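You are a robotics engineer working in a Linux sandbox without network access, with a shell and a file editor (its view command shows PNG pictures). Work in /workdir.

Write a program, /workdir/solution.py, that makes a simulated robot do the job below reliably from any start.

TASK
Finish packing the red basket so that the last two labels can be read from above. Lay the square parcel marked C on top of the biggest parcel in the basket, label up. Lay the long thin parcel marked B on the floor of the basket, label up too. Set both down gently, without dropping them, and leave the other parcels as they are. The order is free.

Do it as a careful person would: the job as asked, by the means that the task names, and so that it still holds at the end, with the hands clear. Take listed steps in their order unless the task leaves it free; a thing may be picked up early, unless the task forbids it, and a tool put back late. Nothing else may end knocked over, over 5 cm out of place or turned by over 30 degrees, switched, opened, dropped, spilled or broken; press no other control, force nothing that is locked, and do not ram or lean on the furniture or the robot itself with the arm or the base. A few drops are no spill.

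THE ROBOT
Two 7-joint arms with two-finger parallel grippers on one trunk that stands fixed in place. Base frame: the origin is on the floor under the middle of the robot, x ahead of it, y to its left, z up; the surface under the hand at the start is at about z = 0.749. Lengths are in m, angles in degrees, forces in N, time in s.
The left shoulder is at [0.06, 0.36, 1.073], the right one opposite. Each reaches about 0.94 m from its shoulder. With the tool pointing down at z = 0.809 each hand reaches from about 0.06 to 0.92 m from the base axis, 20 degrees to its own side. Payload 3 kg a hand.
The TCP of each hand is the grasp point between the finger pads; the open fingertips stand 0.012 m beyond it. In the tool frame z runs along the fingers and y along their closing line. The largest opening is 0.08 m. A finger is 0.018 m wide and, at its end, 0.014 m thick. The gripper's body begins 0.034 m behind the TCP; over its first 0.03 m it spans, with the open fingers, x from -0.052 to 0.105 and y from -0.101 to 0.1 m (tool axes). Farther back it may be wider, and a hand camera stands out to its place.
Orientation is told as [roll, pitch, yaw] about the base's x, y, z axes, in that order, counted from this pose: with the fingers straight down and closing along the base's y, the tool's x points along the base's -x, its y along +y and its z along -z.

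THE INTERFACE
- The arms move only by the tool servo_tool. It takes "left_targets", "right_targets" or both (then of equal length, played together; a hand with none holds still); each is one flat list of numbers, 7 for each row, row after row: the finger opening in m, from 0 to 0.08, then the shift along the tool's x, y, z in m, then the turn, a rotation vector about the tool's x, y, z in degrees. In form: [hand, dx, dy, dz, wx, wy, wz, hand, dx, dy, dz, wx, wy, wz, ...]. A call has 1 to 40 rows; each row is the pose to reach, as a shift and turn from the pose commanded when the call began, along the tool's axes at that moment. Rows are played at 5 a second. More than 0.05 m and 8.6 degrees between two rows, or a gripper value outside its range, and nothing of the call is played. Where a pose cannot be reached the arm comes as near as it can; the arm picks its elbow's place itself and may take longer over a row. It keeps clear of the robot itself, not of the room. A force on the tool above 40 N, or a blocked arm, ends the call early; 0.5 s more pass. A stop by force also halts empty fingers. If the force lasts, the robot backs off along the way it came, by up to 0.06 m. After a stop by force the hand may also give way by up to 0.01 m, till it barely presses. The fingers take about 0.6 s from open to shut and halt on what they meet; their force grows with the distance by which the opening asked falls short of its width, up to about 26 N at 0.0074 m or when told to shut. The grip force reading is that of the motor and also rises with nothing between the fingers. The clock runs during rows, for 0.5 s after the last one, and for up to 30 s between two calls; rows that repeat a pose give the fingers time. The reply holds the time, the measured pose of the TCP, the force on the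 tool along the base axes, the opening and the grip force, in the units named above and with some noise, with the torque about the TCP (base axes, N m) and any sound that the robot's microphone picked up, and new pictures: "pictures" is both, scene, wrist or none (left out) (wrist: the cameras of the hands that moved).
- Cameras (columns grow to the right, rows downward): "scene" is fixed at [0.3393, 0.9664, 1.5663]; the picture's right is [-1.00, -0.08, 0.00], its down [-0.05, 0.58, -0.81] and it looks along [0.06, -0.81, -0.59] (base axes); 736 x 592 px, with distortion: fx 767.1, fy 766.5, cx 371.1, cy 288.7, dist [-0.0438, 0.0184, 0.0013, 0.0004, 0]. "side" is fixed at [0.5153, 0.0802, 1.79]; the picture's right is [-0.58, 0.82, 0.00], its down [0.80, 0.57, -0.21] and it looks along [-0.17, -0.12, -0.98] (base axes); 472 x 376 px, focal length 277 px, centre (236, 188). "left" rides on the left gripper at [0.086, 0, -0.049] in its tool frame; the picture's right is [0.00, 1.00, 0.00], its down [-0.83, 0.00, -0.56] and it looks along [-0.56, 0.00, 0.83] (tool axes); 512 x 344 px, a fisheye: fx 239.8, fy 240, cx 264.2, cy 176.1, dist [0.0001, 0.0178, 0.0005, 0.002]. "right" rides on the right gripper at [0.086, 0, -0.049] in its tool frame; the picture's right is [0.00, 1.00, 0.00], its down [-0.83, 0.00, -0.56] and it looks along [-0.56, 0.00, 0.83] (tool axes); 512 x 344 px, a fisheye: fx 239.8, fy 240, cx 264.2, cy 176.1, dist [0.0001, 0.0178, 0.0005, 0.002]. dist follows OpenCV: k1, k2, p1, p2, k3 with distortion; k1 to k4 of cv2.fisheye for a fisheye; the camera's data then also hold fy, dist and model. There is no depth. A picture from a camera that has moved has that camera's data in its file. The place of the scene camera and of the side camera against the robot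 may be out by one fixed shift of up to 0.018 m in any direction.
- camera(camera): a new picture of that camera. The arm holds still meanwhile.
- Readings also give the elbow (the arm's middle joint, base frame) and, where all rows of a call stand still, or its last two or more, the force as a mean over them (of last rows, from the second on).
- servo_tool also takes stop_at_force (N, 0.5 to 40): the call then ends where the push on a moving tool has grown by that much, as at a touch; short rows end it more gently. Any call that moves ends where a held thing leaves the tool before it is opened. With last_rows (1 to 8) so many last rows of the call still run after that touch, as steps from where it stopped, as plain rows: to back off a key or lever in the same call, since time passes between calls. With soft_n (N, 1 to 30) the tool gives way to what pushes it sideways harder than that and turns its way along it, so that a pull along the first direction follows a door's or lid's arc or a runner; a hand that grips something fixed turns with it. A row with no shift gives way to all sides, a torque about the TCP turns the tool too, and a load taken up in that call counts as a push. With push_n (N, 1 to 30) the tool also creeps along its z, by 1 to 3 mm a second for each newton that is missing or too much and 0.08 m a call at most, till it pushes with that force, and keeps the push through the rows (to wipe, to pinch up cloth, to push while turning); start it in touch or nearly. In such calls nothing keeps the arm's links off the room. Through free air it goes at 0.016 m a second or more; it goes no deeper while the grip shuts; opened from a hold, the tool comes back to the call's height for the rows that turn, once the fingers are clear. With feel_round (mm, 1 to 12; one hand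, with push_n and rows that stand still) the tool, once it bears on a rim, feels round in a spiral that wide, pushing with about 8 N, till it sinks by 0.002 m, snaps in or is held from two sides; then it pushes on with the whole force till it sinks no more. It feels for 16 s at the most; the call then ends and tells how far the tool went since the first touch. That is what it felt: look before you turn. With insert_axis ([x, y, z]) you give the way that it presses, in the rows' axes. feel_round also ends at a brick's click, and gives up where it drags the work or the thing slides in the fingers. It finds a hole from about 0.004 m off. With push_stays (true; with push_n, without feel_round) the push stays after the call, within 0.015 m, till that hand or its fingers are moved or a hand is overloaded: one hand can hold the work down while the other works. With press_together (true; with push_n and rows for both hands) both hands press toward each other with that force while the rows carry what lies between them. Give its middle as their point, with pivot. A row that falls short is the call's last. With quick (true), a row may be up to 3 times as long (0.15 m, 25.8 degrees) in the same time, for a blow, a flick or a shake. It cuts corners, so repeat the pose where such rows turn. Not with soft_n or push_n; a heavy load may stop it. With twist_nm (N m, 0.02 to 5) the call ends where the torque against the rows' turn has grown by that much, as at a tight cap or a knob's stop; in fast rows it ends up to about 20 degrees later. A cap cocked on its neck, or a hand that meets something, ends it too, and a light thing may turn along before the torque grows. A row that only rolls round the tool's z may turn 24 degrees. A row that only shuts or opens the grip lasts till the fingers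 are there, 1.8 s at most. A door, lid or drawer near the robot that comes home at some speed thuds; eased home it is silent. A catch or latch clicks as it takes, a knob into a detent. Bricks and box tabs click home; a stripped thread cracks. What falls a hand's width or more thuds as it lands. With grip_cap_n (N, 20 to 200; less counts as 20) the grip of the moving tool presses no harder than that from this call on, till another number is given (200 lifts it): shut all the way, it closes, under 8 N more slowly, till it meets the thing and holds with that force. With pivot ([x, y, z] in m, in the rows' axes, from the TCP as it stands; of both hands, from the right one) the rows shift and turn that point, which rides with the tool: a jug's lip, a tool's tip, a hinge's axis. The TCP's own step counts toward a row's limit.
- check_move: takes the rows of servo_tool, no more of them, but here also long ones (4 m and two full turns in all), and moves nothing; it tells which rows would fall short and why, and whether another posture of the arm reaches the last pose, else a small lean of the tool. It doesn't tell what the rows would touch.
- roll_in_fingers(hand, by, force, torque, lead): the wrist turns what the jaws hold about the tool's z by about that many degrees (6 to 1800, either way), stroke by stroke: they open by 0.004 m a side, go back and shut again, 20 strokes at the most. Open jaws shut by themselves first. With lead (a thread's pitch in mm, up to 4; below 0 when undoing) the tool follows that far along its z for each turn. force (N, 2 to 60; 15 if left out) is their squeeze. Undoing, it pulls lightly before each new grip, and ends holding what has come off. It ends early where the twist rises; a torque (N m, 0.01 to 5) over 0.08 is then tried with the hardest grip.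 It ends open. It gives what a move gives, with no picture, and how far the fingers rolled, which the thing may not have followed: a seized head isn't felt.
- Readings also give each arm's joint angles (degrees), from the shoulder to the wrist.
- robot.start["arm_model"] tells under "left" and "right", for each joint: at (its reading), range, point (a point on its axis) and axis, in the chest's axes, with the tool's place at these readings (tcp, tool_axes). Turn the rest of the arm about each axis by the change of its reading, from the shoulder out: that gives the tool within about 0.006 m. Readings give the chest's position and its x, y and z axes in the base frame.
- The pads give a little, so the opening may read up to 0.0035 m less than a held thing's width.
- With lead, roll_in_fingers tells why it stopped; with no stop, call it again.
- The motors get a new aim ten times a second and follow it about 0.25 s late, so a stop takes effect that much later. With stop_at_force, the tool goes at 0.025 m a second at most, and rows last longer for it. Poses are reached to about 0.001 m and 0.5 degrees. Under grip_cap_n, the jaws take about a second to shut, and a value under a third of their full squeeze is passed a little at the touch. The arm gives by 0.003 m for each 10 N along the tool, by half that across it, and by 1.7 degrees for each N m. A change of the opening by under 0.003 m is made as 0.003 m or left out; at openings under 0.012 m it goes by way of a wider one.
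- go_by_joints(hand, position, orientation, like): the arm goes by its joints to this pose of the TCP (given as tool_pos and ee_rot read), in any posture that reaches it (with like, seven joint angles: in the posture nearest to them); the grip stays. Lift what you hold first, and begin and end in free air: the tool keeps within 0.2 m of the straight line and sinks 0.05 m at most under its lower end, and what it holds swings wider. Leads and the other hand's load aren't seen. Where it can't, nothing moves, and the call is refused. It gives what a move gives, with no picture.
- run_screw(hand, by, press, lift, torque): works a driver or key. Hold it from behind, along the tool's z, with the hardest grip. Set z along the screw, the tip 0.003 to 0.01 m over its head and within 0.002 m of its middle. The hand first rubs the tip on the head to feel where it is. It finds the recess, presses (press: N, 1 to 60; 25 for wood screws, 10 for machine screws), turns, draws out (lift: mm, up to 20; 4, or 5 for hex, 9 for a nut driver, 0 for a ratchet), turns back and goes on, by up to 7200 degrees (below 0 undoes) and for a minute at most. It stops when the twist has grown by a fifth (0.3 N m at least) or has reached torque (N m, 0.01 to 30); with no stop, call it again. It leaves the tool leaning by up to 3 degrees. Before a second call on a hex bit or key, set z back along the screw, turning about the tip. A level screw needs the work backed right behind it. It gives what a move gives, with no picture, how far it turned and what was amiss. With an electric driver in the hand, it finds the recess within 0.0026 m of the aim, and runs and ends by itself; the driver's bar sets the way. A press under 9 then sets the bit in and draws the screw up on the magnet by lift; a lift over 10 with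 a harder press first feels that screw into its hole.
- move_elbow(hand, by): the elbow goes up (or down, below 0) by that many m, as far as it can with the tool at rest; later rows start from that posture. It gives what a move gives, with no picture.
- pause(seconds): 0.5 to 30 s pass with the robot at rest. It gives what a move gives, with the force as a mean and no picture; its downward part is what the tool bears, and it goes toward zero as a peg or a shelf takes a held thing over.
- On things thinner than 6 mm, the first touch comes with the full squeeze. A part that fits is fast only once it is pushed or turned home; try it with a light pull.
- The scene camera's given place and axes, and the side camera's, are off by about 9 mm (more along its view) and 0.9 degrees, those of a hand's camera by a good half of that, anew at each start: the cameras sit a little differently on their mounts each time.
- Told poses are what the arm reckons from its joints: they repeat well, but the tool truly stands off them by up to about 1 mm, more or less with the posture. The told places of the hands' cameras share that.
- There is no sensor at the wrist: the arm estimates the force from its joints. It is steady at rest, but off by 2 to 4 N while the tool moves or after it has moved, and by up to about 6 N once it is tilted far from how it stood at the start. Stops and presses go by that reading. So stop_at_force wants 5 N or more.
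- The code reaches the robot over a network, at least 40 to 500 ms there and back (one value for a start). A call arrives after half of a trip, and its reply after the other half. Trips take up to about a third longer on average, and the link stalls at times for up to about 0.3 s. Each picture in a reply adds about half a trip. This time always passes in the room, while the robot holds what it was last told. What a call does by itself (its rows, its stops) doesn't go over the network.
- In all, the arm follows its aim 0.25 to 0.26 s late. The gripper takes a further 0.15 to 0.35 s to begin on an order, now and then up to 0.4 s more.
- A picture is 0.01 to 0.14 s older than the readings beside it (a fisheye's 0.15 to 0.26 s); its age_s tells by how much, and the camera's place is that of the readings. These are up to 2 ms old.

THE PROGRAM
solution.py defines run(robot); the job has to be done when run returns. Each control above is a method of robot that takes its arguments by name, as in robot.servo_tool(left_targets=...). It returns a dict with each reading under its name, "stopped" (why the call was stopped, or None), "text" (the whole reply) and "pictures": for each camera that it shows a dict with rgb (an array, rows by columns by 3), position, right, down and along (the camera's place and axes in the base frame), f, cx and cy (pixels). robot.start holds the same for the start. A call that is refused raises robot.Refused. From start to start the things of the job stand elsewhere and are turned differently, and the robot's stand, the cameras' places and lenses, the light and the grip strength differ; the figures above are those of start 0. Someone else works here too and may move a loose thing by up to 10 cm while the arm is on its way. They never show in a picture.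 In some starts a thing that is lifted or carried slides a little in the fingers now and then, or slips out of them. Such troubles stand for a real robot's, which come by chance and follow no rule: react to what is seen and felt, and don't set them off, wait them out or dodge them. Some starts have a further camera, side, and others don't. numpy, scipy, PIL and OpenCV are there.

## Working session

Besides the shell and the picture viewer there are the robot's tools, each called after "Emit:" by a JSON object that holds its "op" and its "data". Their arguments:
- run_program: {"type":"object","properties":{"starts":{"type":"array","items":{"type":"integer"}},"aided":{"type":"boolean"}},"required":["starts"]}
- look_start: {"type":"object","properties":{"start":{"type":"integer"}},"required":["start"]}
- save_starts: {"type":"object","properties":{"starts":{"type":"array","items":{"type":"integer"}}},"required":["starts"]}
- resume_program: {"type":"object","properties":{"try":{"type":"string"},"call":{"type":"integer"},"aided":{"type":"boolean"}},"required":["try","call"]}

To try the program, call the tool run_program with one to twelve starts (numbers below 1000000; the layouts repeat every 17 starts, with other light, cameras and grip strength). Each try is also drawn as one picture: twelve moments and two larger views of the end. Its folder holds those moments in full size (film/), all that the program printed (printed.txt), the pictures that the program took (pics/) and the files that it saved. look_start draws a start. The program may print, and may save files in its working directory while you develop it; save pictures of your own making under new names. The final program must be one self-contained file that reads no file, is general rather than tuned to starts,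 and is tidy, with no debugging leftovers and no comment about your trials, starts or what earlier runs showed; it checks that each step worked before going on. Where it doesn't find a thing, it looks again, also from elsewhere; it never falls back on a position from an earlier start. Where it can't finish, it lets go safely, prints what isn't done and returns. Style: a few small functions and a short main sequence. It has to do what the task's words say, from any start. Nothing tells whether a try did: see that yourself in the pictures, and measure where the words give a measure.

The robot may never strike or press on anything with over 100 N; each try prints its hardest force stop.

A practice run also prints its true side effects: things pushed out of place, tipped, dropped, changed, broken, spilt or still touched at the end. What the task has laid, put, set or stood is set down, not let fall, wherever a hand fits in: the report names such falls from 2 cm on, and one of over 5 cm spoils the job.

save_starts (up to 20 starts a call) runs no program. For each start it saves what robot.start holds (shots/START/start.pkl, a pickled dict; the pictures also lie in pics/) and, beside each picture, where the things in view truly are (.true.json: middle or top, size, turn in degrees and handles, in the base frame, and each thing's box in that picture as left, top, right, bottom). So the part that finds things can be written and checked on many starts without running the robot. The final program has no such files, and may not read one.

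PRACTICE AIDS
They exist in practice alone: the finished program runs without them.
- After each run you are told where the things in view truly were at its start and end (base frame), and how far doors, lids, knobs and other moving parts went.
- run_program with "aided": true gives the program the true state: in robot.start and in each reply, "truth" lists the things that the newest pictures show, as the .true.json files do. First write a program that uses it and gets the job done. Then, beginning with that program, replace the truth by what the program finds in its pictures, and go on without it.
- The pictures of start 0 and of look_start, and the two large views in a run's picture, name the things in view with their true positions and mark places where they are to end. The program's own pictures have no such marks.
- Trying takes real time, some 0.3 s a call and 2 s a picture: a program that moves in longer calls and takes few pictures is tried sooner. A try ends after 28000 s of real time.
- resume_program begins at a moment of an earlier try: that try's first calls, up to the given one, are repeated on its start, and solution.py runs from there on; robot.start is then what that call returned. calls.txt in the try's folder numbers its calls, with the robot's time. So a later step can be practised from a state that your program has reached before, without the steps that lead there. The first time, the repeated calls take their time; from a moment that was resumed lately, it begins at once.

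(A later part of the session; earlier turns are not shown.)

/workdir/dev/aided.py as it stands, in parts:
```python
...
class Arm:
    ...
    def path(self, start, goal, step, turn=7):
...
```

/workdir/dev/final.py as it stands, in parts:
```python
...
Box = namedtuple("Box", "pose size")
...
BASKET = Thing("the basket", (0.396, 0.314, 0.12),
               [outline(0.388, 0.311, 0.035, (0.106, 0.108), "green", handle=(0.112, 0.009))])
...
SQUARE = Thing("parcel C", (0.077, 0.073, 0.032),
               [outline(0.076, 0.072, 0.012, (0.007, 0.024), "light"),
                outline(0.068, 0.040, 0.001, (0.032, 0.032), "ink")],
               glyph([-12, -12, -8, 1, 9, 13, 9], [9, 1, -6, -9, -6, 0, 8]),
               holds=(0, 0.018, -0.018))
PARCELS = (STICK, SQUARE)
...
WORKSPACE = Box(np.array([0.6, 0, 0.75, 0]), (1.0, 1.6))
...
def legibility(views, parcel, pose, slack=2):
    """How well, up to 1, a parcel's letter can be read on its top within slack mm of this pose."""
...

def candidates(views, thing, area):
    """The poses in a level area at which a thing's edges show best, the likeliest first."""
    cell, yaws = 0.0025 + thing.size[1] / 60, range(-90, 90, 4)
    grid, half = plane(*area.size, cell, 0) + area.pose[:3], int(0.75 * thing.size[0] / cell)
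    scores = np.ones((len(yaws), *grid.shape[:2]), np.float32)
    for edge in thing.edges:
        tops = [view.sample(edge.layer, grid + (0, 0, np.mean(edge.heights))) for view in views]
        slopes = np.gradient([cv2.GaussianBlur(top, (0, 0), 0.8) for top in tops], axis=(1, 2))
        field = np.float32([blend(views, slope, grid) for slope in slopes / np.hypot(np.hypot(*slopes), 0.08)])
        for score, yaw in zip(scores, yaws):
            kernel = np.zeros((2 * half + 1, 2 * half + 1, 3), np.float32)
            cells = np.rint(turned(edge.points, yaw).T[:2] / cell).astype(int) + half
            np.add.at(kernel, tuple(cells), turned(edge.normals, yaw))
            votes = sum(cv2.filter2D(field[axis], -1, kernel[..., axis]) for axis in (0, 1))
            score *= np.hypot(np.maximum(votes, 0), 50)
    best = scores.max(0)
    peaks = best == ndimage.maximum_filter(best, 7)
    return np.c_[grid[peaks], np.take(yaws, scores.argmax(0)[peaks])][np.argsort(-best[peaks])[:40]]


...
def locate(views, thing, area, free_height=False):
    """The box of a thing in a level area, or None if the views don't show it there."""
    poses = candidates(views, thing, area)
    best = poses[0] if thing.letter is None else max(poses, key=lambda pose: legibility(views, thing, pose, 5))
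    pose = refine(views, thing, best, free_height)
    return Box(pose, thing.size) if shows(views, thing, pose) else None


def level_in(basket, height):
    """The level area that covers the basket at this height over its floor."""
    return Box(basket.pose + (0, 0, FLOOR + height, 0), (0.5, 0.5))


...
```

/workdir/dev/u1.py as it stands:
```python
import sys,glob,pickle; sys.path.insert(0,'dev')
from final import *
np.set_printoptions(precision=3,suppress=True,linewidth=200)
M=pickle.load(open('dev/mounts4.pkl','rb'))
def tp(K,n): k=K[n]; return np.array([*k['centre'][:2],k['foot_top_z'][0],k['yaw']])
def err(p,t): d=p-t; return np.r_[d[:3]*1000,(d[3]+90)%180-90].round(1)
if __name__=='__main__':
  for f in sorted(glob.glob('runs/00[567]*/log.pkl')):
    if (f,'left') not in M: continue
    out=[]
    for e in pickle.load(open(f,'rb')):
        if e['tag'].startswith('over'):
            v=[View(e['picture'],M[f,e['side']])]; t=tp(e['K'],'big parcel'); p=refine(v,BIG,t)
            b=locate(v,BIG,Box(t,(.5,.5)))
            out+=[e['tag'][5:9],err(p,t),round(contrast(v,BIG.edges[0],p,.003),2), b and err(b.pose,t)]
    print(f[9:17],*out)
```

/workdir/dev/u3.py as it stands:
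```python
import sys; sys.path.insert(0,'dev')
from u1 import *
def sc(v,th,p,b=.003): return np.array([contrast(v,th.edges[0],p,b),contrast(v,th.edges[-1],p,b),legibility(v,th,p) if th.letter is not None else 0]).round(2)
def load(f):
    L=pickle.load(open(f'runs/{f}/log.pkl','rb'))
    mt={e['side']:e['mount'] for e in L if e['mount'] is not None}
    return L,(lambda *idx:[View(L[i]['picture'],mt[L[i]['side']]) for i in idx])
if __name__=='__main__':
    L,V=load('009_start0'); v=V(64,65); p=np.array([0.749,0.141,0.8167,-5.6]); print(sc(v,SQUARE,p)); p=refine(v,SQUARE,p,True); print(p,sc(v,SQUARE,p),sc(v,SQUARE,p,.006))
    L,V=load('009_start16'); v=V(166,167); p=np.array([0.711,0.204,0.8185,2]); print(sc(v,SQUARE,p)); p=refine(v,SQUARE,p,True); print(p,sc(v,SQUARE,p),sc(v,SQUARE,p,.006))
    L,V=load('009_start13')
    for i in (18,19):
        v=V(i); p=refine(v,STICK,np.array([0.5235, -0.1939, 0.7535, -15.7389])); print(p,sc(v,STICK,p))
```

Emit:
{"op": "run_program", "data": {"starts": [204,205,206,207,208,209,210,211,212,213,217,220]}}

```text
start 204: the program ran to its end; ended at 283 s after 99 calls; force stops 0; side effects: none; picture: runs/010_start204/film.png
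truly, at the start (base frame, m): square parcel middle [0.303, 0.067, 0.77], turned -167.0 degrees; big parcel middle [0.748, 0.141, 0.79], turned -96.0 degrees; thin stick parcel middle [0.517, -0.316, 0.766], turned -100.0 degrees; red basket top [0.683, 0.093, 0.758], turned -95.0 degrees; red basket middle [0.683, 0.093, 0.814], turned -95.0 degrees; tiny parcel middle [0.696, -0.034, 0.765], turned -6.0 degrees
truly, at the end (base frame, m): square parcel middle [0.746, 0.142, 0.838], turned 174.0 degrees; big parcel middle [0.748, 0.141, 0.79], turned -96.0 degrees; thin stick parcel middle [0.66, 0.031, 0.77], turned -16.0 degrees; red basket top [0.683, 0.093, 0.758], turned -95.0 degrees
truly, parts that move: left drawer of the table slides from 0 (shut) to 310 (open) mm: 0 at the start, 0 to 0 on the way, 0 at the end

start 205: the program ran to its end; ended at 312 s after 118 calls; force stops 0; side effects: none; picture: runs/010_start205/film.png
truly, at the start (base frame, m): square parcel middle [0.405, 0.294, 0.765], turned 7.0 degrees; big parcel middle [0.75, 0.156, 0.785], turned -89.0 degrees; thin stick parcel middle [0.622, -0.231, 0.761], turned -22.0 degrees; red basket top [0.691, 0.102, 0.753], turned -89.0 degrees; tiny parcel middle [0.717, -0.023, 0.76], turned 0.0 degrees; short roll parcel middle [0.805, 0.0, 0.764], turned -90.0 degrees; red basket middle [0.691, 0.102, 0.809], turned -89.0 degrees
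truly, at the end (base frame, m): square parcel middle [0.749, 0.158, 0.833], turned 1.0 degrees; big parcel middle [0.75, 0.156, 0.785], turned -89.0 degrees; thin stick parcel middle [0.673, 0.038, 0.765], turned 170.0 degrees; red basket top [0.691, 0.102, 0.753], turned -89.0 degrees
Looking again, as parcel B is no longer where it was seen.

start 206: the program ran to its end; ended at 454 s after 156 calls; force stops 0; side effects: none; picture: runs/010_start206/film.png
truly, at the start (base frame, m): square parcel middle [0.395, 0.279, 0.762], turned -70.0 degrees; big parcel middle [0.718, 0.141, 0.782], turned -93.0 degrees; thin stick parcel middle [0.386, -0.187, 0.758], turned -81.0 degrees; red basket top [0.656, 0.091, 0.75], turned -93.0 degrees; red basket middle [0.656, 0.091, 0.806], turned -93.0 degrees; tiny parcel middle [0.674, -0.036, 0.757], turned -3.0 degrees
truly, at the end (base frame, m): square parcel middle [0.718, 0.142, 0.83], turned -3.0 degrees; big parcel middle [0.718, 0.141, 0.782], turned -93.0 degrees; thin stick parcel middle [0.635, 0.026, 0.762], turned 166.0 degrees; red basket top [0.656, 0.091, 0.75], turned -93.0 degrees
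Looking again, as parcel B is no longer where it was seen.

start 207: the program ran to its end; ended at 465 s after 178 calls; force stops 0; side effects: none; picture: runs/010_start207/film.png
truly, at the start (base frame, m): square parcel middle [0.359, 0.469, 0.77], turned -177.0 degrees; big parcel middle [0.711, 0.132, 0.79], turned -92.0 degrees; thin stick parcel middle [0.503, -0.157, 0.766], turned -141.0 degrees; red basket top [0.649, 0.081, 0.758], turned -92.0 degrees; tiny parcel middle [0.669, -0.045, 0.765], turned -3.0 degrees; red basket middle [0.649, 0.081, 0.814], turned -92.0 degrees; short roll parcel middle [0.758, -0.027, 0.769], turned -93.0 degrees
truly, at the end (base frame, m): square parcel middle [0.712, 0.133, 0.838], turned 178.0 degrees; big parcel middle [0.711, 0.132, 0.79], turned -92.0 degrees; thin stick parcel middle [0.629, 0.018, 0.77], turned 167.0 degrees; red basket top [0.649, 0.081, 0.758], turned -92.0 degrees
truly, parts that move: left drawer of the table slides from 0 (shut) to 310 (open) mm: 0 at the start, 0 to 0 on the way, 0 at the end; right drawer of the table slides from 0 (shut) to 310 (open) mm: 0 at the start, 0 to 0 on the way, 0 at the end
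Looking again, as parcel B is no longer where it was seen.

start 208: the program ran to its end; ended at 260 s after 99 calls; force stops 0; side effects: none; picture: runs/010_start208/film.png
truly, at the start (base frame, m): square parcel middle [0.402, 0.299, 0.772], turned 27.0 degrees; big parcel middle [0.727, 0.172, 0.792], turned -94.0 degrees; thin stick parcel middle [0.363, -0.246, 0.768], turned -99.0 degrees; red basket top [0.664, 0.122, 0.76], turned -93.0 degrees; tiny parcel middle [0.681, -0.005, 0.767], turned -4.0 degrees; red basket middle [0.664, 0.122, 0.816], turned -93.0 degrees
truly, at the end (base frame, m): square parcel middle [0.726, 0.172, 0.84], turned -4.0 degrees; big parcel middle [0.727, 0.172, 0.792], turned -94.0 degrees; thin stick parcel middle [0.642, 0.059, 0.772], turned -14.0 degrees; red basket top [0.664, 0.122, 0.76], turned -93.0 degrees

start 209: the program ran to its end; ended at 351 s after 118 calls; force stops 0; side effects: none; picture: runs/010_start209/film.png
truly, at the start (base frame, m): square parcel middle [0.432, 0.032, 0.762], turned 132.0 degrees; big parcel middle [0.727, 0.041, 0.782], turned -98.0 degrees; thin stick parcel middle [0.334, -0.498, 0.758], turned -136.0 degrees; red basket top [0.66, -0.004, 0.75], turned -98.0 degrees; red basket middle [0.66, -0.004, 0.806], turned -98.0 degrees; tiny parcel middle [0.667, -0.131, 0.757], turned -9.0 degrees; left drawer of the table middle [0.46, 0.135, 0.651], slid to 0.0 (shut 0.0, open 0.31)
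truly, at the end (base frame, m): square parcel middle [0.727, 0.042, 0.83], turned 172.0 degrees; big parcel middle [0.727, 0.041, 0.782], turned -98.0 degrees; thin stick parcel middle [0.633, -0.065, 0.762], turned -19.0 degrees; red basket top [0.66, -0.004, 0.75], turned -98.0 degrees
truly, parts that move: left drawer of the table slides from 0 (shut) to 310 (open) mm: 0 at the start, 0 to 0 on the way, 0 at the end; right drawer of the table slides from 0 (shut) to 310 (open) mm: 0 at the start, 0 to 0 on the way, 0 at the end
Looking again, as parcel B is no longer where it was seen.

start 210: the program ran to its end; ended at 403 s after 156 calls; force stops 0; side effects: none; picture: runs/010_start210/film.png
truly, at the start (base frame, m): square parcel middle [0.316, 0.335, 0.761], turned 49.0 degrees; big parcel middle [0.737, 0.111, 0.781], turned -88.0 degrees; thin stick parcel middle [0.396, -0.405, 0.757], turned -163.0 degrees; red basket top [0.679, 0.055, 0.749], turned -87.0 degrees; red basket middle [0.679, 0.055, 0.805], turned -87.0 degrees; tiny parcel middle [0.709, -0.069, 0.756], turned 2.0 degrees
truly, at the end (base frame, m): square parcel middle [0.739, 0.112, 0.829], turned -178.0 degrees; big parcel middle [0.737, 0.111, 0.781], turned -88.0 degrees; thin stick parcel middle [0.664, -0.009, 0.761], turned -8.0 degrees; red basket top [0.679, 0.055, 0.749], turned -87.0 degrees
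Looking again, as parcel B is no longer where it was seen.
Not done: parcel C was not seen lying label up in its place.

start 211: the program ran to its end; ended at 329 s after 118 calls; force stops 0; side effects: none; picture: runs/010_start211/film.png
truly, at the start (base frame, m): square parcel middle [0.483, 0.341, 0.771], turned 50.0 degrees; big parcel middle [0.778, 0.059, 0.791], turned -97.0 degrees; thin stick parcel middle [0.332, -0.037, 0.767], turned -106.0 degrees; red basket top [0.712, 0.013, 0.759], turned -97.0 degrees; red basket middle [0.712, 0.013, 0.815], turned -97.0 degrees; tiny parcel middle [0.721, -0.114, 0.766], turned -8.0 degrees; short roll parcel middle [0.811, -0.103, 0.77], turned -98.0 degrees
truly, at the end (base frame, m): square parcel middle [0.774, 0.062, 0.839], turned 173.0 degrees; big parcel middle [0.778, 0.059, 0.791], turned -97.0 degrees; thin stick parcel middle [0.687, -0.048, 0.771], turned -18.0 degrees; red basket top [0.712, 0.013, 0.759], turned -97.0 degrees
Looking again, as parcel B is no longer where it was seen.

start 212: the program ran to its end; ended at 250 s after 99 calls; force stops 0; side effects: none; picture: runs/010_start212/film.png
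truly, at the start (base frame, m): square parcel middle [0.331, 0.159, 0.763], turned 42.0 degrees; big parcel middle [0.694, 0.148, 0.783], turned -95.0 degrees; thin stick parcel middle [0.461, -0.235, 0.759], turned -11.0 degrees; red basket top [0.631, 0.099, 0.751], turned -94.0 degrees; red basket middle [0.631, 0.099, 0.807], turned -94.0 degrees; tiny parcel middle [0.646, -0.028, 0.758], turned -5.0 degrees
truly, at the end (base frame, m): square parcel middle [0.692, 0.148, 0.831], turned 176.0 degrees; big parcel middle [0.694, 0.148, 0.783], turned -95.0 degrees; thin stick parcel middle [0.608, 0.036, 0.763], turned 165.0 degrees; red basket top [0.631, 0.099, 0.751], turned -94.0 degrees

start 213: the program ran to its end; ended at 260 s after 99 calls; force stops 0; side effects: none; picture: runs/010_start213/film.png
truly, at the start (base frame, m): square parcel middle [0.393, -0.042, 0.764], turned -115.0 degrees; big parcel middle [0.715, 0.152, 0.784], turned -95.0 degrees; thin stick parcel middle [0.324, -0.422, 0.76], turned 63.0 degrees; red basket top [0.651, 0.104, 0.752], turned -94.0 degrees; red basket middle [0.652, 0.104, 0.808], turned -94.0 degrees; tiny parcel middle [0.666, -0.023, 0.759], turned -5.0 degrees; short roll parcel middle [0.756, -0.009, 0.763], turned -95.0 degrees
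truly, at the end (base frame, m): square parcel middle [0.717, 0.153, 0.832], turned 175.0 degrees; big parcel middle [0.715, 0.152, 0.784], turned -95.0 degrees; thin stick parcel middle [0.639, 0.038, 0.764], turned 168.0 degrees; red basket top [0.652, 0.104, 0.752], turned -94.0 degrees

start 217: the program ran to its end; ended at 373 s after 140 calls; force stops 0; side effects: none; picture: runs/010_start217/film.png
truly, at the start (base frame, m): square parcel middle [0.339, 0.099, 0.767], turned -174.0 degrees; big parcel middle [0.723, 0.093, 0.787], turned -97.0 degrees; thin stick parcel middle [0.524, -0.194, 0.763], turned -16.0 degrees; red basket top [0.657, 0.047, 0.755], turned -96.0 degrees; red basket middle [0.657, 0.047, 0.811], turned -96.0 degrees; tiny parcel middle [0.667, -0.081, 0.762], turned -7.0 degrees; short roll parcel middle [0.757, -0.069, 0.766], turned -97.0 degrees
truly, at the end (base frame, m): square parcel middle [0.72, 0.095, 0.835], turned 173.0 degrees; big parcel middle [0.723, 0.093, 0.787], turned -97.0 degrees; thin stick parcel middle [0.643, -0.019, 0.767], turned 165.0 degrees; red basket top [0.657, 0.047, 0.755], turned -96.0 degrees
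Looking again, as parcel C is no longer where it was seen.

start 220: the program ran to its end; ended at 294 s after 99 calls; force stops 0; side effects: none; picture: runs/010_start220/film.png
truly, at the start (base frame, m): square parcel middle [0.407, 0.284, 0.764], turned -112.0 degrees; big parcel middle [0.71, 0.204, 0.784], turned -89.0 degrees; thin stick parcel middle [0.489, -0.352, 0.76], turned 173.0 degrees; red basket top [0.652, 0.149, 0.752], turned -88.0 degrees; red basket middle [0.652, 0.149, 0.808], turned -88.0 degrees; tiny parcel middle [0.68, 0.024, 0.759], turned 1.0 degrees; short roll parcel middle [0.767, 0.048, 0.763], turned -89.0 degrees
truly, at the end (base frame, m): square parcel middle [0.71, 0.205, 0.832], turned -180.0 degrees; big parcel middle [0.71, 0.204, 0.784], turned -89.0 degrees; thin stick parcel middle [0.633, 0.084, 0.764], turned -9.0 degrees; red basket top [0.652, 0.149, 0.752], turned -88.0 degrees
```

```bash
cd /workdir && for s in 210 206; do echo == $s; grep -v " 2 0.[0-9]* None" runs/010_start$s/notes.txt | cut -c1-200; done; for s in 205 207 209 211 217 220; do echo == $s; grep "parcel [BC] \(4\|18\)\|close_in\|find_spot" runs/010_start$s/notes.txt | cut -c1-160; done
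```

```text
== 210
calibrate 2.1s [-2.1108, 0.5894, 0.6386] [0.2702, 0.1979, -0.2412]
calibrate 2.0s [4.4835, 6.754, 2.2659] [-0.3374, 0.0393, -0.2429]
locate 0.5s the basket 16 0.75 [0.6783, 0.0539, 0.7439, -87.558] [0.5394] False
locate 0.8s the basket 2 0.75 [0.6791, 0.0541, 0.7447, -87.4948] [0.7502] False
locate 0.4s the biggest parcel 2 0.7487 [0.7376, 0.1117, 0.7487, -87.6403] [0.6841] False
locate 18.7s parcel B 18 0.7447 [0.3962, -0.4055, 0.7447, 17.6308] [0.7847, 0.8587] 0.9304
locate 18.0s parcel C 18 0.7447 [0.3168, 0.334, 0.7447, 49.3163] [0.586, 0.8275] 0.9483
find_clutter 0.2s [0.7945, -0.0445, 0.7447, 2.5052, 0.027, 0.104] [0.7085, -0.0688, 0.7447, 2.5052, 0.071, 0.033]
find_spot 5.6s right [0.035, 0.018, 0.0, 0.0, 0.049] [0.6626, -0.0102, 0.7487, 171.5625] 0.0118
  grip right 100.9 0.049 0.049 0.0 [0.4299, -0.396, 0.9342]
  grip left 111.4 0.08 0.0801 0.1 [0.3802, 0.4402, 1.1194]
  grip right 118.4 0.08 0.0801 0.0 [0.381, -0.44, 1.1201]
locate 0.3s the basket 2 0.75 [0.679, 0.054, 0.7445, -87.4482] [0.75] False
locate 0.2s the biggest parcel 2 0.7485 [0.7375, 0.1115, 0.7485, -87.7834] [0.6998] False
locate 5.1s parcel B 4 0.7445 [0.4539, -0.3551, 0.7445, 17.6101] [0.5979, 0.7061] 0.8936
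locate 3.0s parcel C 4 0.7445 [0.3169, 0.3343, 0.7445, 49.2599] [0.47, 0.6484] 0.8862
find_clutter 0.1s [0.7945, -0.045, 0.7445, 2.5518, 0.027, 0.105] [0.709, -0.0693, 0.7445, 2.5518, 0.072, 0.034]
find_spot 2.6s right [0.035, 0.018, 0.0, 0.0, 0.049] [0.6629, -0.0103, 0.7485, 171.875] 0.0118
  grip right 156.0 0.049 0.049 0.1 [0.4864, -0.3443, 0.9344]
close_in 12.6s right [0.035, 0.018, 0.0, 0.0, 0.049] [0.4539, -0.3551, 0.7445, 17.6101] [0.4536, -0.354, 0.7445, 18.2441]
  grip right 172.6 0 0.0288 40.1 [0.4866, -0.343, 0.7631]
locate 0.2s the basket 2 0.7445 [0.6822, 0.0647, 0.7445, -86.2175] [0.2515] False
grasp_as_seen 0.2s [0.0338, 0.019, 0.0, 0.0, 0.049]
  move right 198.6 [0.6294, -0.0055, 0.7585, 171.875, 0.0] [0.6294, -0.0052, 0.7671, 171.8, 0.2] stopped in row 28 (right hand): the force on the tool changed by as much as was asked; the commanded po
  grip right 199.9 0.036 0.0358 0.1 [0.6293, -0.0052, 0.767]
  grip left 202.1 0.08 0.0801 0.2 [0.3806, 0.44, 1.1197]
  grip right 213.2 0.08 0.0798 0.1 [0.3819, -0.4417, 1.1187]
locate 0.2s the basket 2 0.75 [0.6793, 0.0541, 0.7445, -87.4601] [0.7528] False
locate 0.1s the biggest parcel 2 0.7485 [0.7377, 0.1115, 0.7485, -87.5571] [0.6926] False
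locate 0.6s parcel B 2 0.7485 [0.6643, -0.0102, 0.7485, -7.7357] [0.9127, 0.8879] 0.9392
locate 1.7s parcel C 4 0.7445 [0.3171, 0.3342, 0.7445, 48.7928] [0.4585, 0.6546] 0.8864
find_clutter 0.0s [0.7948, -0.0444, 0.7445, 2.5399, 0.027, 0.104] [0.7093, -0.0687, 0.7445, 2.5399, 0.072, 0.033]
find_spot 0.7s left [0.0, 0.018, 0.0, 20.0, 0.08] [0.7377, 0.1115, 0.8125, -177.5] 0.0257
  grip left 246.0 0.08 0.0801 0.0 [0.3164, 0.3339, 0.9347]
close_in 10.8s left [0.0, 0.018, 0.0, 20.0, 0.08] [0.3171, 0.3342, 0.7445, 48.7928] [0.3164, 0.3351, 0.7445, 49.2596]
  grip left 263.5 0 0.0734 40.5 [0.3168, 0.3356, 0.763]
locate 0.1s the basket 2 0.7445 [0.6694, 0.055, 0.7445, -87.2897] [0.2115] False
  move left 286.4 [0.7377, 0.1115, 0.8215, -177.5, 20.0] [0.7373, 0.1111, 0.8311, -177.9, 19.7] stopped in row 23 (left hand): the force on the tool changed by as much as was asked; the commanded pose
  grip left 287.9 0.08 0.0801 0.1 [0.7374, 0.1111, 0.8312]
  grip left 297.3 0.08 0.0801 0.0 [0.3801, 0.4393, 1.1198]
  grip right 299.4 0.08 0.0798 0.0 [0.3804, -0.44, 1.1198]
locate 0.2s the basket 2 0.75 [0.6793, 0.0539, 0.7443, -87.4063] [0.7479] False
locate 0.1s the biggest parcel 2 0.7483 [0.7377, 0.1112, 0.7483, -87.6561] [0.6869] False
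locate 0.7s parcel B 2 0.7483 [0.6642, -0.0105, 0.7483, -7.5858] [0.9166, 0.8832] 0.9343
locate 0.5s parcel C 2 0.7703 [0.7445, 0.1165, 0.7703, 19.2681] [-0.2259, 0.3232] 0.8751
locate 0.5s parcel C 2 0.7913 [0.7415, 0.1141, 0.7913, 7.2531] [-0.3084, 0.7046] 0.9331
locate 0.6s parcel C 2 0.8383 [0.7342, 0.1008, 0.8383, 1.6144] [0.0637, 0.5427] 0.7869
locate 1.7s parcel C 4 0.7443 None
locate 0.5s the basket 16 0.75 [0.6782, 0.054, 0.7437, -87.6174] [0.5376] False
locate 0.2s the basket 2 0.75 [0.6793, 0.054, 0.745, -87.4349] [0.7498] False
locate 0.1s the biggest parcel 2 0.749 [0.7378, 0.1112, 0.749, -87.4999] [0.6804] False
locate 0.6s parcel B 2 0.749 [0.6642, -0.0102, 0.749, -7.9083] [0.9227, 0.8914] 0.9238
locate 0.5s parcel C 2 0.771 [0.7454, 0.1165, 0.771, 16.5657] [-0.2561, 0.3243] 0.8586
locate 0.5s parcel C 2 0.792 [0.7418, 0.1142, 0.792, 5.6694] [-0.3071, 0.7443] 0.9153
locate 0.5s parcel C 2 0.839 [0.7346, 0.1083, 0.839, 2.0366] [0.0135, 0.6235] 0.7985
locate 2.8s parcel C 18 0.745 None
find_clutter 0.0s [0.7949, -0.045, 0.745, 2.5651, 0.027, 0.103] [0.7091, -0.0687, 0.745, 0.8294, 0.072, 0.034]
== 206
calibrate 2.4s [-1.7934, -1.6901, 3.129] [-0.2719, -0.2646, -0.2557]
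calibrate 3.6s [-2.1212, -2.2973, -9.5891] [-0.302, -0.0468, -0.1471]
locate 0.9s the basket 16 0.75 [0.6548, 0.09, 0.7453, 87.2773] [0.5731] False
locate 0.4s the basket 2 0.75 [0.6553, 0.0898, 0.7456, 87.3531] [0.7397] False
locate 0.2s the biggest parcel 2 0.7496 [0.7189, 0.1418, 0.7496, 87.2131] [0.7002] False
locate 15.8s parcel B 18 0.7456 [0.3868, -0.1868, 0.7456, -80.1021] [0.7654, 0.8234] 0.937
locate 19.1s parcel C 18 0.7456 [0.395, 0.2784, 0.7456, -70.0152] [0.5928, 0.799] 0.9502
find_clutter 0.2s [0.7614, -0.0187, 0.7456, 87.3531, 0.104, 0.027] [0.674, -0.0347, 0.7456, 87.3531, 0.034, 0.072]
find_spot 8.1s right [0.035, 0.018, 0.0, 0.0, 0.049] [0.6332, 0.0271, 0.7496, 166.5625] 0.0119
  grip right 112.4 0.049 0.049 0.1 [0.3804, -0.1521, 0.9351]
  grip left 124.6 0.08 0.0799 0.1 [0.3798, 0.4397, 1.1199]
  grip right 133.3 0.08 0.0799 0.2 [0.3792, -0.4393, 1.1207]
locate 0.2s the basket 2 0.75 [0.6553, 0.0901, 0.7458, 87.3275] [0.7388] False
locate 0.1s the biggest parcel 2 0.7498 [0.719, 0.1416, 0.7498, 87.1043] [0.6968] False
locate 2.1s parcel B 4 0.7458 None
locate 3.7s parcel C 4 0.7458 [0.395, 0.2786, 0.7458, -70.6551] [0.5117, 0.5099] 0.9206
locate 0.6s the basket 16 0.75 [0.6548, 0.0899, 0.7454, 87.3124] [0.5721] False
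locate 0.2s the basket 2 0.75 [0.6552, 0.0901, 0.7458, 87.3691] [0.7415] False
locate 0.1s the biggest parcel 2 0.7498 [0.719, 0.1418, 0.7498, 87.0557] [0.6978] False
locate 3.9s parcel B 18 0.7458 [0.4012, -0.1219, 0.7458, -80.6835] [0.7618, 0.826] 0.9345
locate 3.2s parcel C 18 0.7458 [0.3949, 0.2786, 0.7458, -70.0119] [0.606, 0.793] 0.9442
find_clutter 0.0s [0.7618, -0.0184, 0.7458, 87.3691, 0.104, 0.026] [0.674, -0.0344, 0.7458, 85.6844, 0.0347, 0.0725]
find_spot 1.2s right [0.035, 0.018, 0.0, 10.0, 0.049] [0.6347, 0.0262, 0.7498, 166.25] 0.0127
  grip right 272.9 0.049 0.049 0.1 [0.4074, -0.1572, 0.9344]
close_in 15.4s right [0.035, 0.018, 0.0, 10.0, 0.049] [0.4012, -0.1219, 0.7458, -80.6835] [0.4014, -0.1222, 0.7458, -80.7615]
  grip right 291.4 0 0.0288 27.9 [0.4071, -0.1575, 0.7641]
locate 0.1s the basket 2 0.7458 [0.6553, 0.0894, 0.7458, 86.9242] [0.3786] False
grasp_as_seen 0.2s [0.0355, 0.0187, 0.0, 10.0, 0.049]
  move right 322.2 [0.6003, 0.0346, 0.7595, 166.25, 10.0] [0.6001, 0.0355, 0.7683, 166.0, 10.0] stopped in row 28 (right hand): the force on the tool changed by as much as was asked; the commanded pos
  grip right 323.9 0.036 0.036 0.1 [0.6, 0.0351, 0.7682]
  grip left 326.6 0.08 0.0799 0.0 [0.3803, 0.4396, 1.1198]
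  grip right 338.1 0.08 0.0799 0.1 [0.3792, -0.4392, 1.1197]
locate 0.2s the basket 2 0.75 [0.6553, 0.09, 0.7459, 87.2934] [0.74] False
locate 0.1s the biggest parcel 2 0.7499 [0.7189, 0.1415, 0.7499, 87.1973] [0.6903] False
locate 0.6s parcel B 2 0.7499 [0.6346, 0.0249, 0.7499, -13.5892] [0.9334, 0.8873] 0.9469
locate 1.5s parcel C 4 0.7459 [0.3952, 0.2784, 0.7459, -69.983] [0.513, 0.5216] 0.9191
find_clutter 0.0s [0.7618, -0.0192, 0.7459, 87.2934, 0.103, 0.026] [0.6739, -0.0343, 0.7459, 85.9915, 0.0338, 0.0723]
find_spot 0.8s left [-0.018, 0.018, 0.0, 0.0, 0.08] [0.7189, 0.1415, 0.8139, -2.8125] 0.0274
  grip left 373.8 0.08 0.0799 0.0 [0.3878, 0.2952, 0.9366]
close_in 11.8s left [-0.018, 0.018, 0.0, 0.0, 0.08] [0.3952, 0.2784, 0.7459, -69.983] [0.3956, 0.2777, 0.7459, -70.0087]
  grip left 393.0 0 0.0732 27.9 [0.3893, 0.2949, 0.7642]
  move left 416.0 [0.7009, 0.1424, 0.8229, -2.8125, 0.0] [0.7008, 0.1424, 0.8323, -3.1, 0.0] stopped in row 25 (left hand): the force on the tool changed by as much as was asked; the commanded pose no
  grip left 417.7 0.08 0.0799 0.2 [0.7008, 0.1423, 0.8323]
  grip left 426.6 0.08 0.0799 0.1 [0.3799, 0.4394, 1.1187]
  grip right 429.2 0.08 0.0799 0.0 [0.3798, -0.4398, 1.12]
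locate 0.2s the basket 2 0.75 [0.6553, 0.09, 0.7455, 87.3511] [0.7411] False
locate 0.1s the biggest parcel 2 0.7495 [0.719, 0.1417, 0.7495, 87.2673] [0.6909] False
locate 0.7s parcel B 2 0.7495 [0.6345, 0.0249, 0.7495, -13.6593] [0.9323, 0.8744] 0.9532
locate 0.6s parcel C 2 0.8135 [0.7175, 0.1412, 0.8135, -3.0826] [-0.3734, 0.924] 0.9429
find_clutter 0.0s [0.7619, -0.0185, 0.7455, 87.3511, 0.104, 0.026] [0.674, -0.0343, 0.7455, 85.5035, 0.0341, 0.0723]
== 205
locate 3.4s parcel B 18 0.7489 [0.6223, -0.2309, 0.7489, -21.7121] [0.4354, 0.7888] 0.9465
locate 6.6s parcel C 18 0.7489 [0.4066, 0.2958, 0.7489, 7.0698] [0.5302, 0.8027] 0.9473
find_spot 4.1s right [0.035, 0.018, 0.0, 0.0, 0.049] [0.6722, 0.039, 0.7529, 170.0] 0.0118
locate 11.3s parcel B 4 0.7494 [0.6798, -0.2807, 0.7494, -23.4782] [0.4241, 0.5325] 0.7925
locate 3.0s parcel C 4 0.7494 [0.4058, 0.2945, 0.7494, 6.2511] [0.5123, 0.5293] 0.9271
find_spot 1.9s right [0.035, 0.018, 0.0, 0.0, 0.049] [0.672, 0.0395, 0.7534, 170.0] 0.012
close_in 14.0s right [0.035, 0.018, 0.0, 0.0, 0.049] [0.6798, -0.2807, 0.7494, -23.4782] [0.6792, -0.2803, 0.7494, -22.9396]
locate 1.7s parcel C 4 0.749 [0.4059, 0.2941, 0.749, 6.4663] [0.5325, 0.5432] 0.9234
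find_spot 1.2s left [0.0, 0.018, 0.0, 0.0, 0.08] [0.7503, 0.1591, 0.817, 0.9375] 0.0273
close_in 9.8s left [0.0, 0.018, 0.0, 0.0, 0.08] [0.4059, 0.2941, 0.749, 6.4663] [0.4066, 0.2946, 0.749, 6.718]
== 207
locate 17.3s parcel B 18 0.7539 [0.5039, -0.1567, 0.7539, 39.2495] [0.3851, 0.7011] 0.9466
locate 17.9s parcel C 18 0.7539 [0.3596, 0.468, 0.7539, 2.7366] [0.5866, 0.8474] 0.9425
locate 5.1s parcel B 4 0.7542 None
locate 4.6s parcel C 4 0.7542 [0.36, 0.4679, 0.7542, 3.333] [0.5444, 0.7409] 0.9413
locate 4.4s parcel B 18 0.754 [0.5941, -0.1691, 0.754, 37.9887] [0.3575, 0.6328] 0.945
locate 3.2s parcel C 18 0.754 [0.3599, 0.468, 0.754, 2.8799] [0.5984, 0.848] 0.9462
close_in 15.9s right [-0.0366, 0.037, 40.0, 0.0, 0.0] [0.5941, -0.1691, 0.754, 37.9887] [0.5939, -0.1684, 0.754, 37.7463]
locate 2.4s parcel B 4 0.754 [0.5924, -0.2176, 0.754, 38.3928] [0.2347, 0.7364] 0.9056
locate 1.3s parcel C 4 0.754 [0.36, 0.4679, 0.754, 3.236] [0.5436, 0.7461] 0.9488
find_spot 1.3s left [0.035, 0.018, 0.0, 0.0, 0.049] [0.628, 0.0171, 0.758, -192.8125] 0.0118
close_in 13.2s left [0.035, 0.018, 0.0, 0.0, 0.049] [0.5924, -0.2176, 0.754, -141.6072] [0.5913, -0.2181, 0.754, -142.176]
locate 1.5s parcel C 4 0.7538 [0.3599, 0.4676, 0.7538, 3.3912] [0.5247, 0.7417] 0.9387
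find_spot 0.7s left [0.0, 0.018, 0.0, 0.0, 0.08] [0.712, 0.1327, 0.8218, -2.1875] 0.0275
close_in 9.9s left [0.0, 0.018, 0.0, 0.0, 0.08] [0.3599, 0.4676, 0.7538, 3.3912] [0.3597, 0.4686, 0.7538, 3.0413]
== 209
locate 18.4s parcel B 18 0.7455 [0.3346, -0.4984, 0.7455, 43.8918] [0.8391, 0.8353] 0.9358
locate 15.5s parcel C 18 0.7455 [0.4322, 0.0326, 0.7455, -48.0736] [0.5953, 0.8954] 0.9397
find_spot 5.6s right [0.035, 0.018, 0.0, 0.0, 0.049] [0.6319, -0.0638, 0.7495, 161.25] 0.0118
locate 5.9s parcel B 4 0.7459 [0.4024, -0.4851, 0.7459, 44.6789] [0.6441, 0.7819] 0.9208
locate 3.5s parcel C 4 0.7459 [0.4324, 0.0328, 0.7459, -47.7184] [0.3566, 0.7514] 0.8949
find_spot 2.2s right [0.035, 0.018, 0.0, 0.0, 0.049] [0.6322, -0.0644, 0.7499, 161.25] 0.0118
close_in 13.7s right [0.035, 0.018, 0.0, 0.0, 0.049] [0.4024, -0.4851, 0.7459, 44.6789] [0.4031, -0.4849, 0.7459, 44.4705]
locate 2.2s parcel C 4 0.7458 [0.4323, 0.0328, 0.7458, -48.4866] [0.3472, 0.7474] 0.894
find_spot 0.8s left [-0.018, 0.018, 0.0, -10.0, 0.08] [0.7274, 0.0422, 0.8138, -8.125] 0.0267
close_in 11.5s left [-0.018, 0.018, 0.0, -10.0, 0.08] [0.4323, 0.0328, 0.7458, -48.4866] [0.4334, 0.0311, 0.7458, -47.5286]
== 211
locate 17.4s parcel B 18 0.7548 [0.3322, -0.0363, 0.7548, 74.3793] [0.7171, 0.7603] 0.9346
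locate 19.2s parcel C 18 0.7548 [0.4829, 0.3416, 0.7548, 49.2449] [0.622, 0.8891] 0.9461
find_spot 4.9s right [0.035, 0.018, 0.0, 0.0, 0.049] [0.6846, -0.0474, 0.7588, 162.1875] 0.0119
locate 6.8s parcel B 4 0.7548 [0.3835, -0.1034, 0.7548, 75.0711] [0.5756, 0.6416] 0.8139
locate 3.7s parcel C 4 0.7548 [0.4829, 0.3406, 0.7548, 49.6405] [0.4545, 0.7149] 0.9154
find_spot 1.5s right [0.035, 0.018, 0.0, 0.0, 0.049] [0.6849, -0.0477, 0.7588, 162.1875] 0.0119
close_in 14.1s right [0.035, 0.018, 0.0, 0.0, 0.049] [0.3835, -0.1034, 0.7548, 75.0711] [0.3852, -0.1014, 0.7548, 74.0991]
locate 1.6s parcel C 4 0.7549 [0.4829, 0.3409, 0.7549, 49.5206] [0.4877, 0.7146] 0.9185
find_spot 0.9s left [0.0, 0.018, 0.0, 0.0, 0.08] [0.7752, 0.0614, 0.8229, -6.875] 0.02
close_in 10.8s left [0.0, 0.018, 0.0, 0.0, 0.08] [0.4829, 0.3409, 0.7549, -130.4794] [0.4819, 0.3397, 0.7549, -129.5132]
== 217
locate 26.7s parcel B 18 0.7512 [0.5229, -0.1937, 0.7512, -15.6691] [0.4061, 0.7546] 0.9441
locate 9.0s parcel C 18 0.7512 [0.3391, 0.0993, 0.7512, 5.2476] [0.6469, 0.9028] 0.9408
close_in 14.9s right [0.0, 0.037, 100.0, -10.0, 0.0] [0.5229, -0.1937, 0.7512, -15.6691] [0.5222, -0.1957, 0.7512, -13.9586]
locate 3.5s parcel B 4 0.751 [0.5186, -0.2402, 0.751, -16.9308] [0.3106, 0.672] 0.8647
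locate 1.5s parcel C 4 0.751 [0.3398, 0.0998, 0.751, 5.5638] [0.6223, 0.8095] 0.8955
find_spot 1.2s right [0.05, 0.018, 0.0, 10.0, 0.049] [0.642, -0.0186, 0.755, 164.6875] 0.0118
close_in 13.2s right [0.05, 0.018, 0.0, 10.0, 0.049] [0.5186, -0.2402, 0.751, -16.9308] [0.5189, -0.2408, 0.751, -18.4666]
locate 2.7s parcel C 4 0.7513 [0.3398, 0.0998, 0.7513, 5.1112] [0.6196, 0.8083] 0.9008
find_spot 1.5s left [0.0, 0.018, 0.0, 0.0, 0.08] [0.7233, 0.0944, 0.8193, -6.5625] 0.0273
locate 1.5s parcel C 4 0.7509 [0.315, 0.0248, 0.7509, 5.3196] [0.6106, 0.7988] 0.8872
find_spot 0.7s left [0.0, 0.018, 0.0, 0.0, 0.08] [0.723, 0.0942, 0.8189, -6.5625] 0.0275
close_in 10.1s left [0.0, 0.018, 0.0, 0.0, 0.08] [0.315, 0.0248, 0.7509, 5.3196] [0.3167, 0.0251, 0.7509, 6.3922]
== 220
locate 21.5s parcel B 18 0.7481 [0.4884, -0.352, 0.7481, -7.0306] [0.6675, 0.8757] 0.9378
locate 6.3s parcel C 18 0.7481 [0.4066, 0.2847, 0.7481, 67.7359] [0.5654, 0.8535] 0.9306
find_spot 1.2s right [0.035, 0.018, 0.0, 0.0, 0.049] [0.6329, 0.0849, 0.7521, 170.625] 0.0118
close_in 14.8s right [0.035, 0.018, 0.0, 0.0, 0.049] [0.4884, -0.352, 0.7481, -7.0306] [0.4889, -0.3521, 0.7481, -7.2383]
locate 1.3s parcel C 4 0.7478 [0.4061, 0.2855, 0.7478, 66.3365] [0.3689, 0.7037] 0.917
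find_spot 0.6s left [0.018, 0.018, 0.0, 50.0, 0.08] [0.7097, 0.2053, 0.8158, -178.4375] 0.0228
close_in 11.9s left [0.018, 0.018, 0.0, 50.0, 0.08] [0.4061, 0.2855, 0.7478, -113.6635] [0.4068, 0.2847, 0.7478, -111.4133]
```

View /workdir/runs/010_start210/film.png

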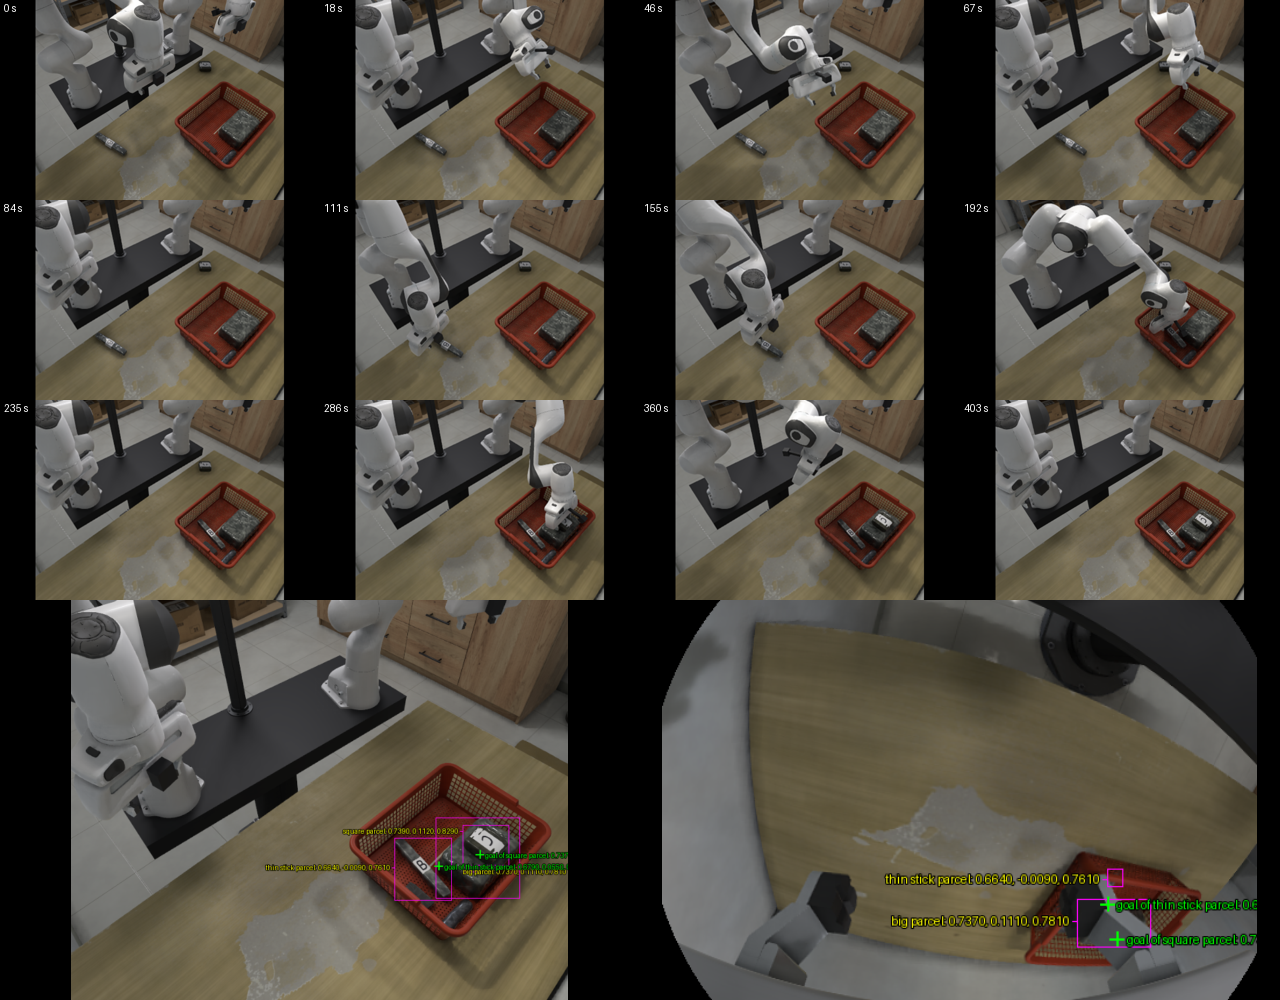

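```bash
cd /workdir && cat > dev/u5.py <<'E'
import sys; sys.path.insert(0,'dev')
from u3 import *
import final,inspect
src=inspect.getsource(final.candidates)
def variant(a,b):
    d=dict(vars(final)); assert a in src; exec(src.replace(a,b),d); return d['candidates']
base="np.hypot(np.maximum(votes, 0), 50)"
VS={'now':candidates,'abs50':variant(base,"np.hypot(votes, 50)"),'abs20':variant(base,"np.hypot(votes, 20)"),'lab2':variant("score *= "+base,"score *= np.hypot(votes, 50) if edge is thing.edges[0] else np.maximum(votes,0)**2")}
for f in sorted(glob.glob('runs/010*')):
    f=f[5:]; L,V=load(f); v=V(-2,-1); b=locate(v,BASKET,WORKSPACE,True); out=[]
    for n,c in VS.items():
        poses=c(v,SQUARE,level_in(b,.064)); l=[legibility(v,SQUARE,p,5) for p in poses]; k=int(np.argmax(l)); out+=[n,k,round(l[k],2),'|']
    print(f,*out)
E
python dev/u5.py
```

```text
010_start204 now 2 0.93 | abs50 0 0.94 | abs20 0 0.94 | lab2 0 0.93 |
010_start205 now 3 0.95 | abs50 0 0.93 | abs20 0 0.93 | lab2 0 0.94 |
010_start206 now 3 0.93 | abs50 0 0.94 | abs20 0 0.94 | lab2 0 0.94 |
010_start207 now 0 0.94 | abs50 0 0.93 | abs20 0 0.93 | lab2 0 0.93 |
010_start208 now 3 0.94 | abs50 0 0.94 | abs20 0 0.94 | lab2 0 0.94 |
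010_start209 now 2 0.94 | abs50 0 0.93 | abs20 0 0.93 | lab2 0 0.93 |
010_start210 now 29 0.42 | abs50 0 0.94 | abs20 0 0.94 | lab2 0 0.93 |
010_start211 now 4 0.94 | abs50 0 0.94 | abs20 0 0.94 | lab2 0 0.94 |
010_start212 now 2 0.92 | abs50 0 0.91 | abs20 0 0.91 | lab2 0 0.91 |
010_start213 now 1 0.94 | abs50 0 0.93 | abs20 0 0.93 | lab2 0 0.94 |
010_start217 now 2 0.92 | abs50 0 0.93 | abs20 0 0.93 | lab2 0 0.93 |
010_start220 now 1 0.93 | abs50 0 0.93 | abs20 0 0.93 | lab2 0 0.93 |
```

```bash
cd /workdir && python - <<'E'
s=open('dev/u5.py').read()
s=s[:s.index("for f in sorted")]+'''
del VS['abs20']
for f in sorted(glob.glob('runs/010*')):
    f=f[5:]; L,V=load(f); b=locate(V(16,17),BASKET,WORKSPACE,True); out=[]
    for v in (V(*range(18)),V(7,15,16,17)):
      for th in PARCELS:
        out+=['|',th.name[-1]]
        for n,c in VS.items():
            poses=c(v,th,Box(np.r_[WORKSPACE.pose[:2], b.pose[2:]], WORKSPACE.size)); l=np.array([legibility(v,th,p,5) for p in poses]); k=int(np.argmax(l>min(.75,l.max()-.001))); out+=[k,round(l.max(),2)]
    print(f,*out,flush=True)
'''
open('dev/u6.py','w').write(s)
E
python dev/u6.py
```

```text
010_start204 | B 0 0.91 0 0.91 0 0.91 | C 0 0.95 0 0.95 0 0.94 | B 0 0.86 0 0.86 0 0.86 | C 0 0.85 0 0.85 0 0.87
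010_start205 | B 0 0.9 0 0.9 0 0.9 | C 0 0.94 0 0.94 0 0.94 | B 4 0.78 14 0.78 2 0.78 | C 0 0.92 2 0.92 0 0.91
010_start206 | B 0 0.88 0 0.88 0 0.88 | C 0 0.95 0 0.95 0 0.95 | B 2 0.76 2 0.76 4 0.76 | C 0 0.89 0 0.89 0 0.9
010_start207 | B 0 0.91 0 0.91 0 0.91 | C 0 0.93 0 0.93 0 0.93 | B 21 0.43 26 0.54 13 0.41 | C 0 0.93 0 0.93 0 0.93
010_start208 | B 0 0.89 0 0.89 0 0.89 | C 0 0.94 0 0.94 0 0.94 | B 0 0.83 0 0.83 0 0.83 | C 0 0.9 0 0.9 1 0.9
010_start209 | B 0 0.86 0 0.86 0 0.87 | C 0 0.94 0 0.94 0 0.94 | B 0 0.86 0 0.86 0 0.85 | C 0 0.89 0 0.89 0 0.89
010_start210 | B 0 0.88 0 0.88 0 0.88 | C 0 0.93 0 0.93 0 0.93 | B 0 0.82 0 0.82 0 0.83 | C 0 0.87 0 0.87 0 0.87
010_start211 | B 0 0.88 0 0.88 0 0.88 | C 0 0.94 0 0.94 0 0.94 | B 0 0.76 0 0.76 0 0.76 | C 0 0.92 0 0.92 0 0.92
010_start212 | B 0 0.91 0 0.91 0 0.91 | C 0 0.94 0 0.94 0 0.94 | B 1 0.84 1 0.84 0 0.84 | C 0 0.9 0 0.9 0 0.9
010_start213 | B 0 0.93 0 0.93 0 0.93 | C 0 0.93 0 0.93 0 0.93 | B 0 0.92 0 0.92 0 0.92 | C 0 0.88 0 0.88 0 0.87
010_start217 | B 0 0.91 0 0.91 0 0.91 | C 0 0.94 0 0.94 0 0.94 | B 5 0.77 37 0.55 5 0.77 | C 0 0.89 0 0.89 0 0.89
010_start220 | B 0 0.9 0 0.9 0 0.89 | C 0 0.93 0 0.93 0 0.93 | B 0 0.84 0 0.84 0 0.84 | C 0 0.89 0 0.89 0 0.91
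```

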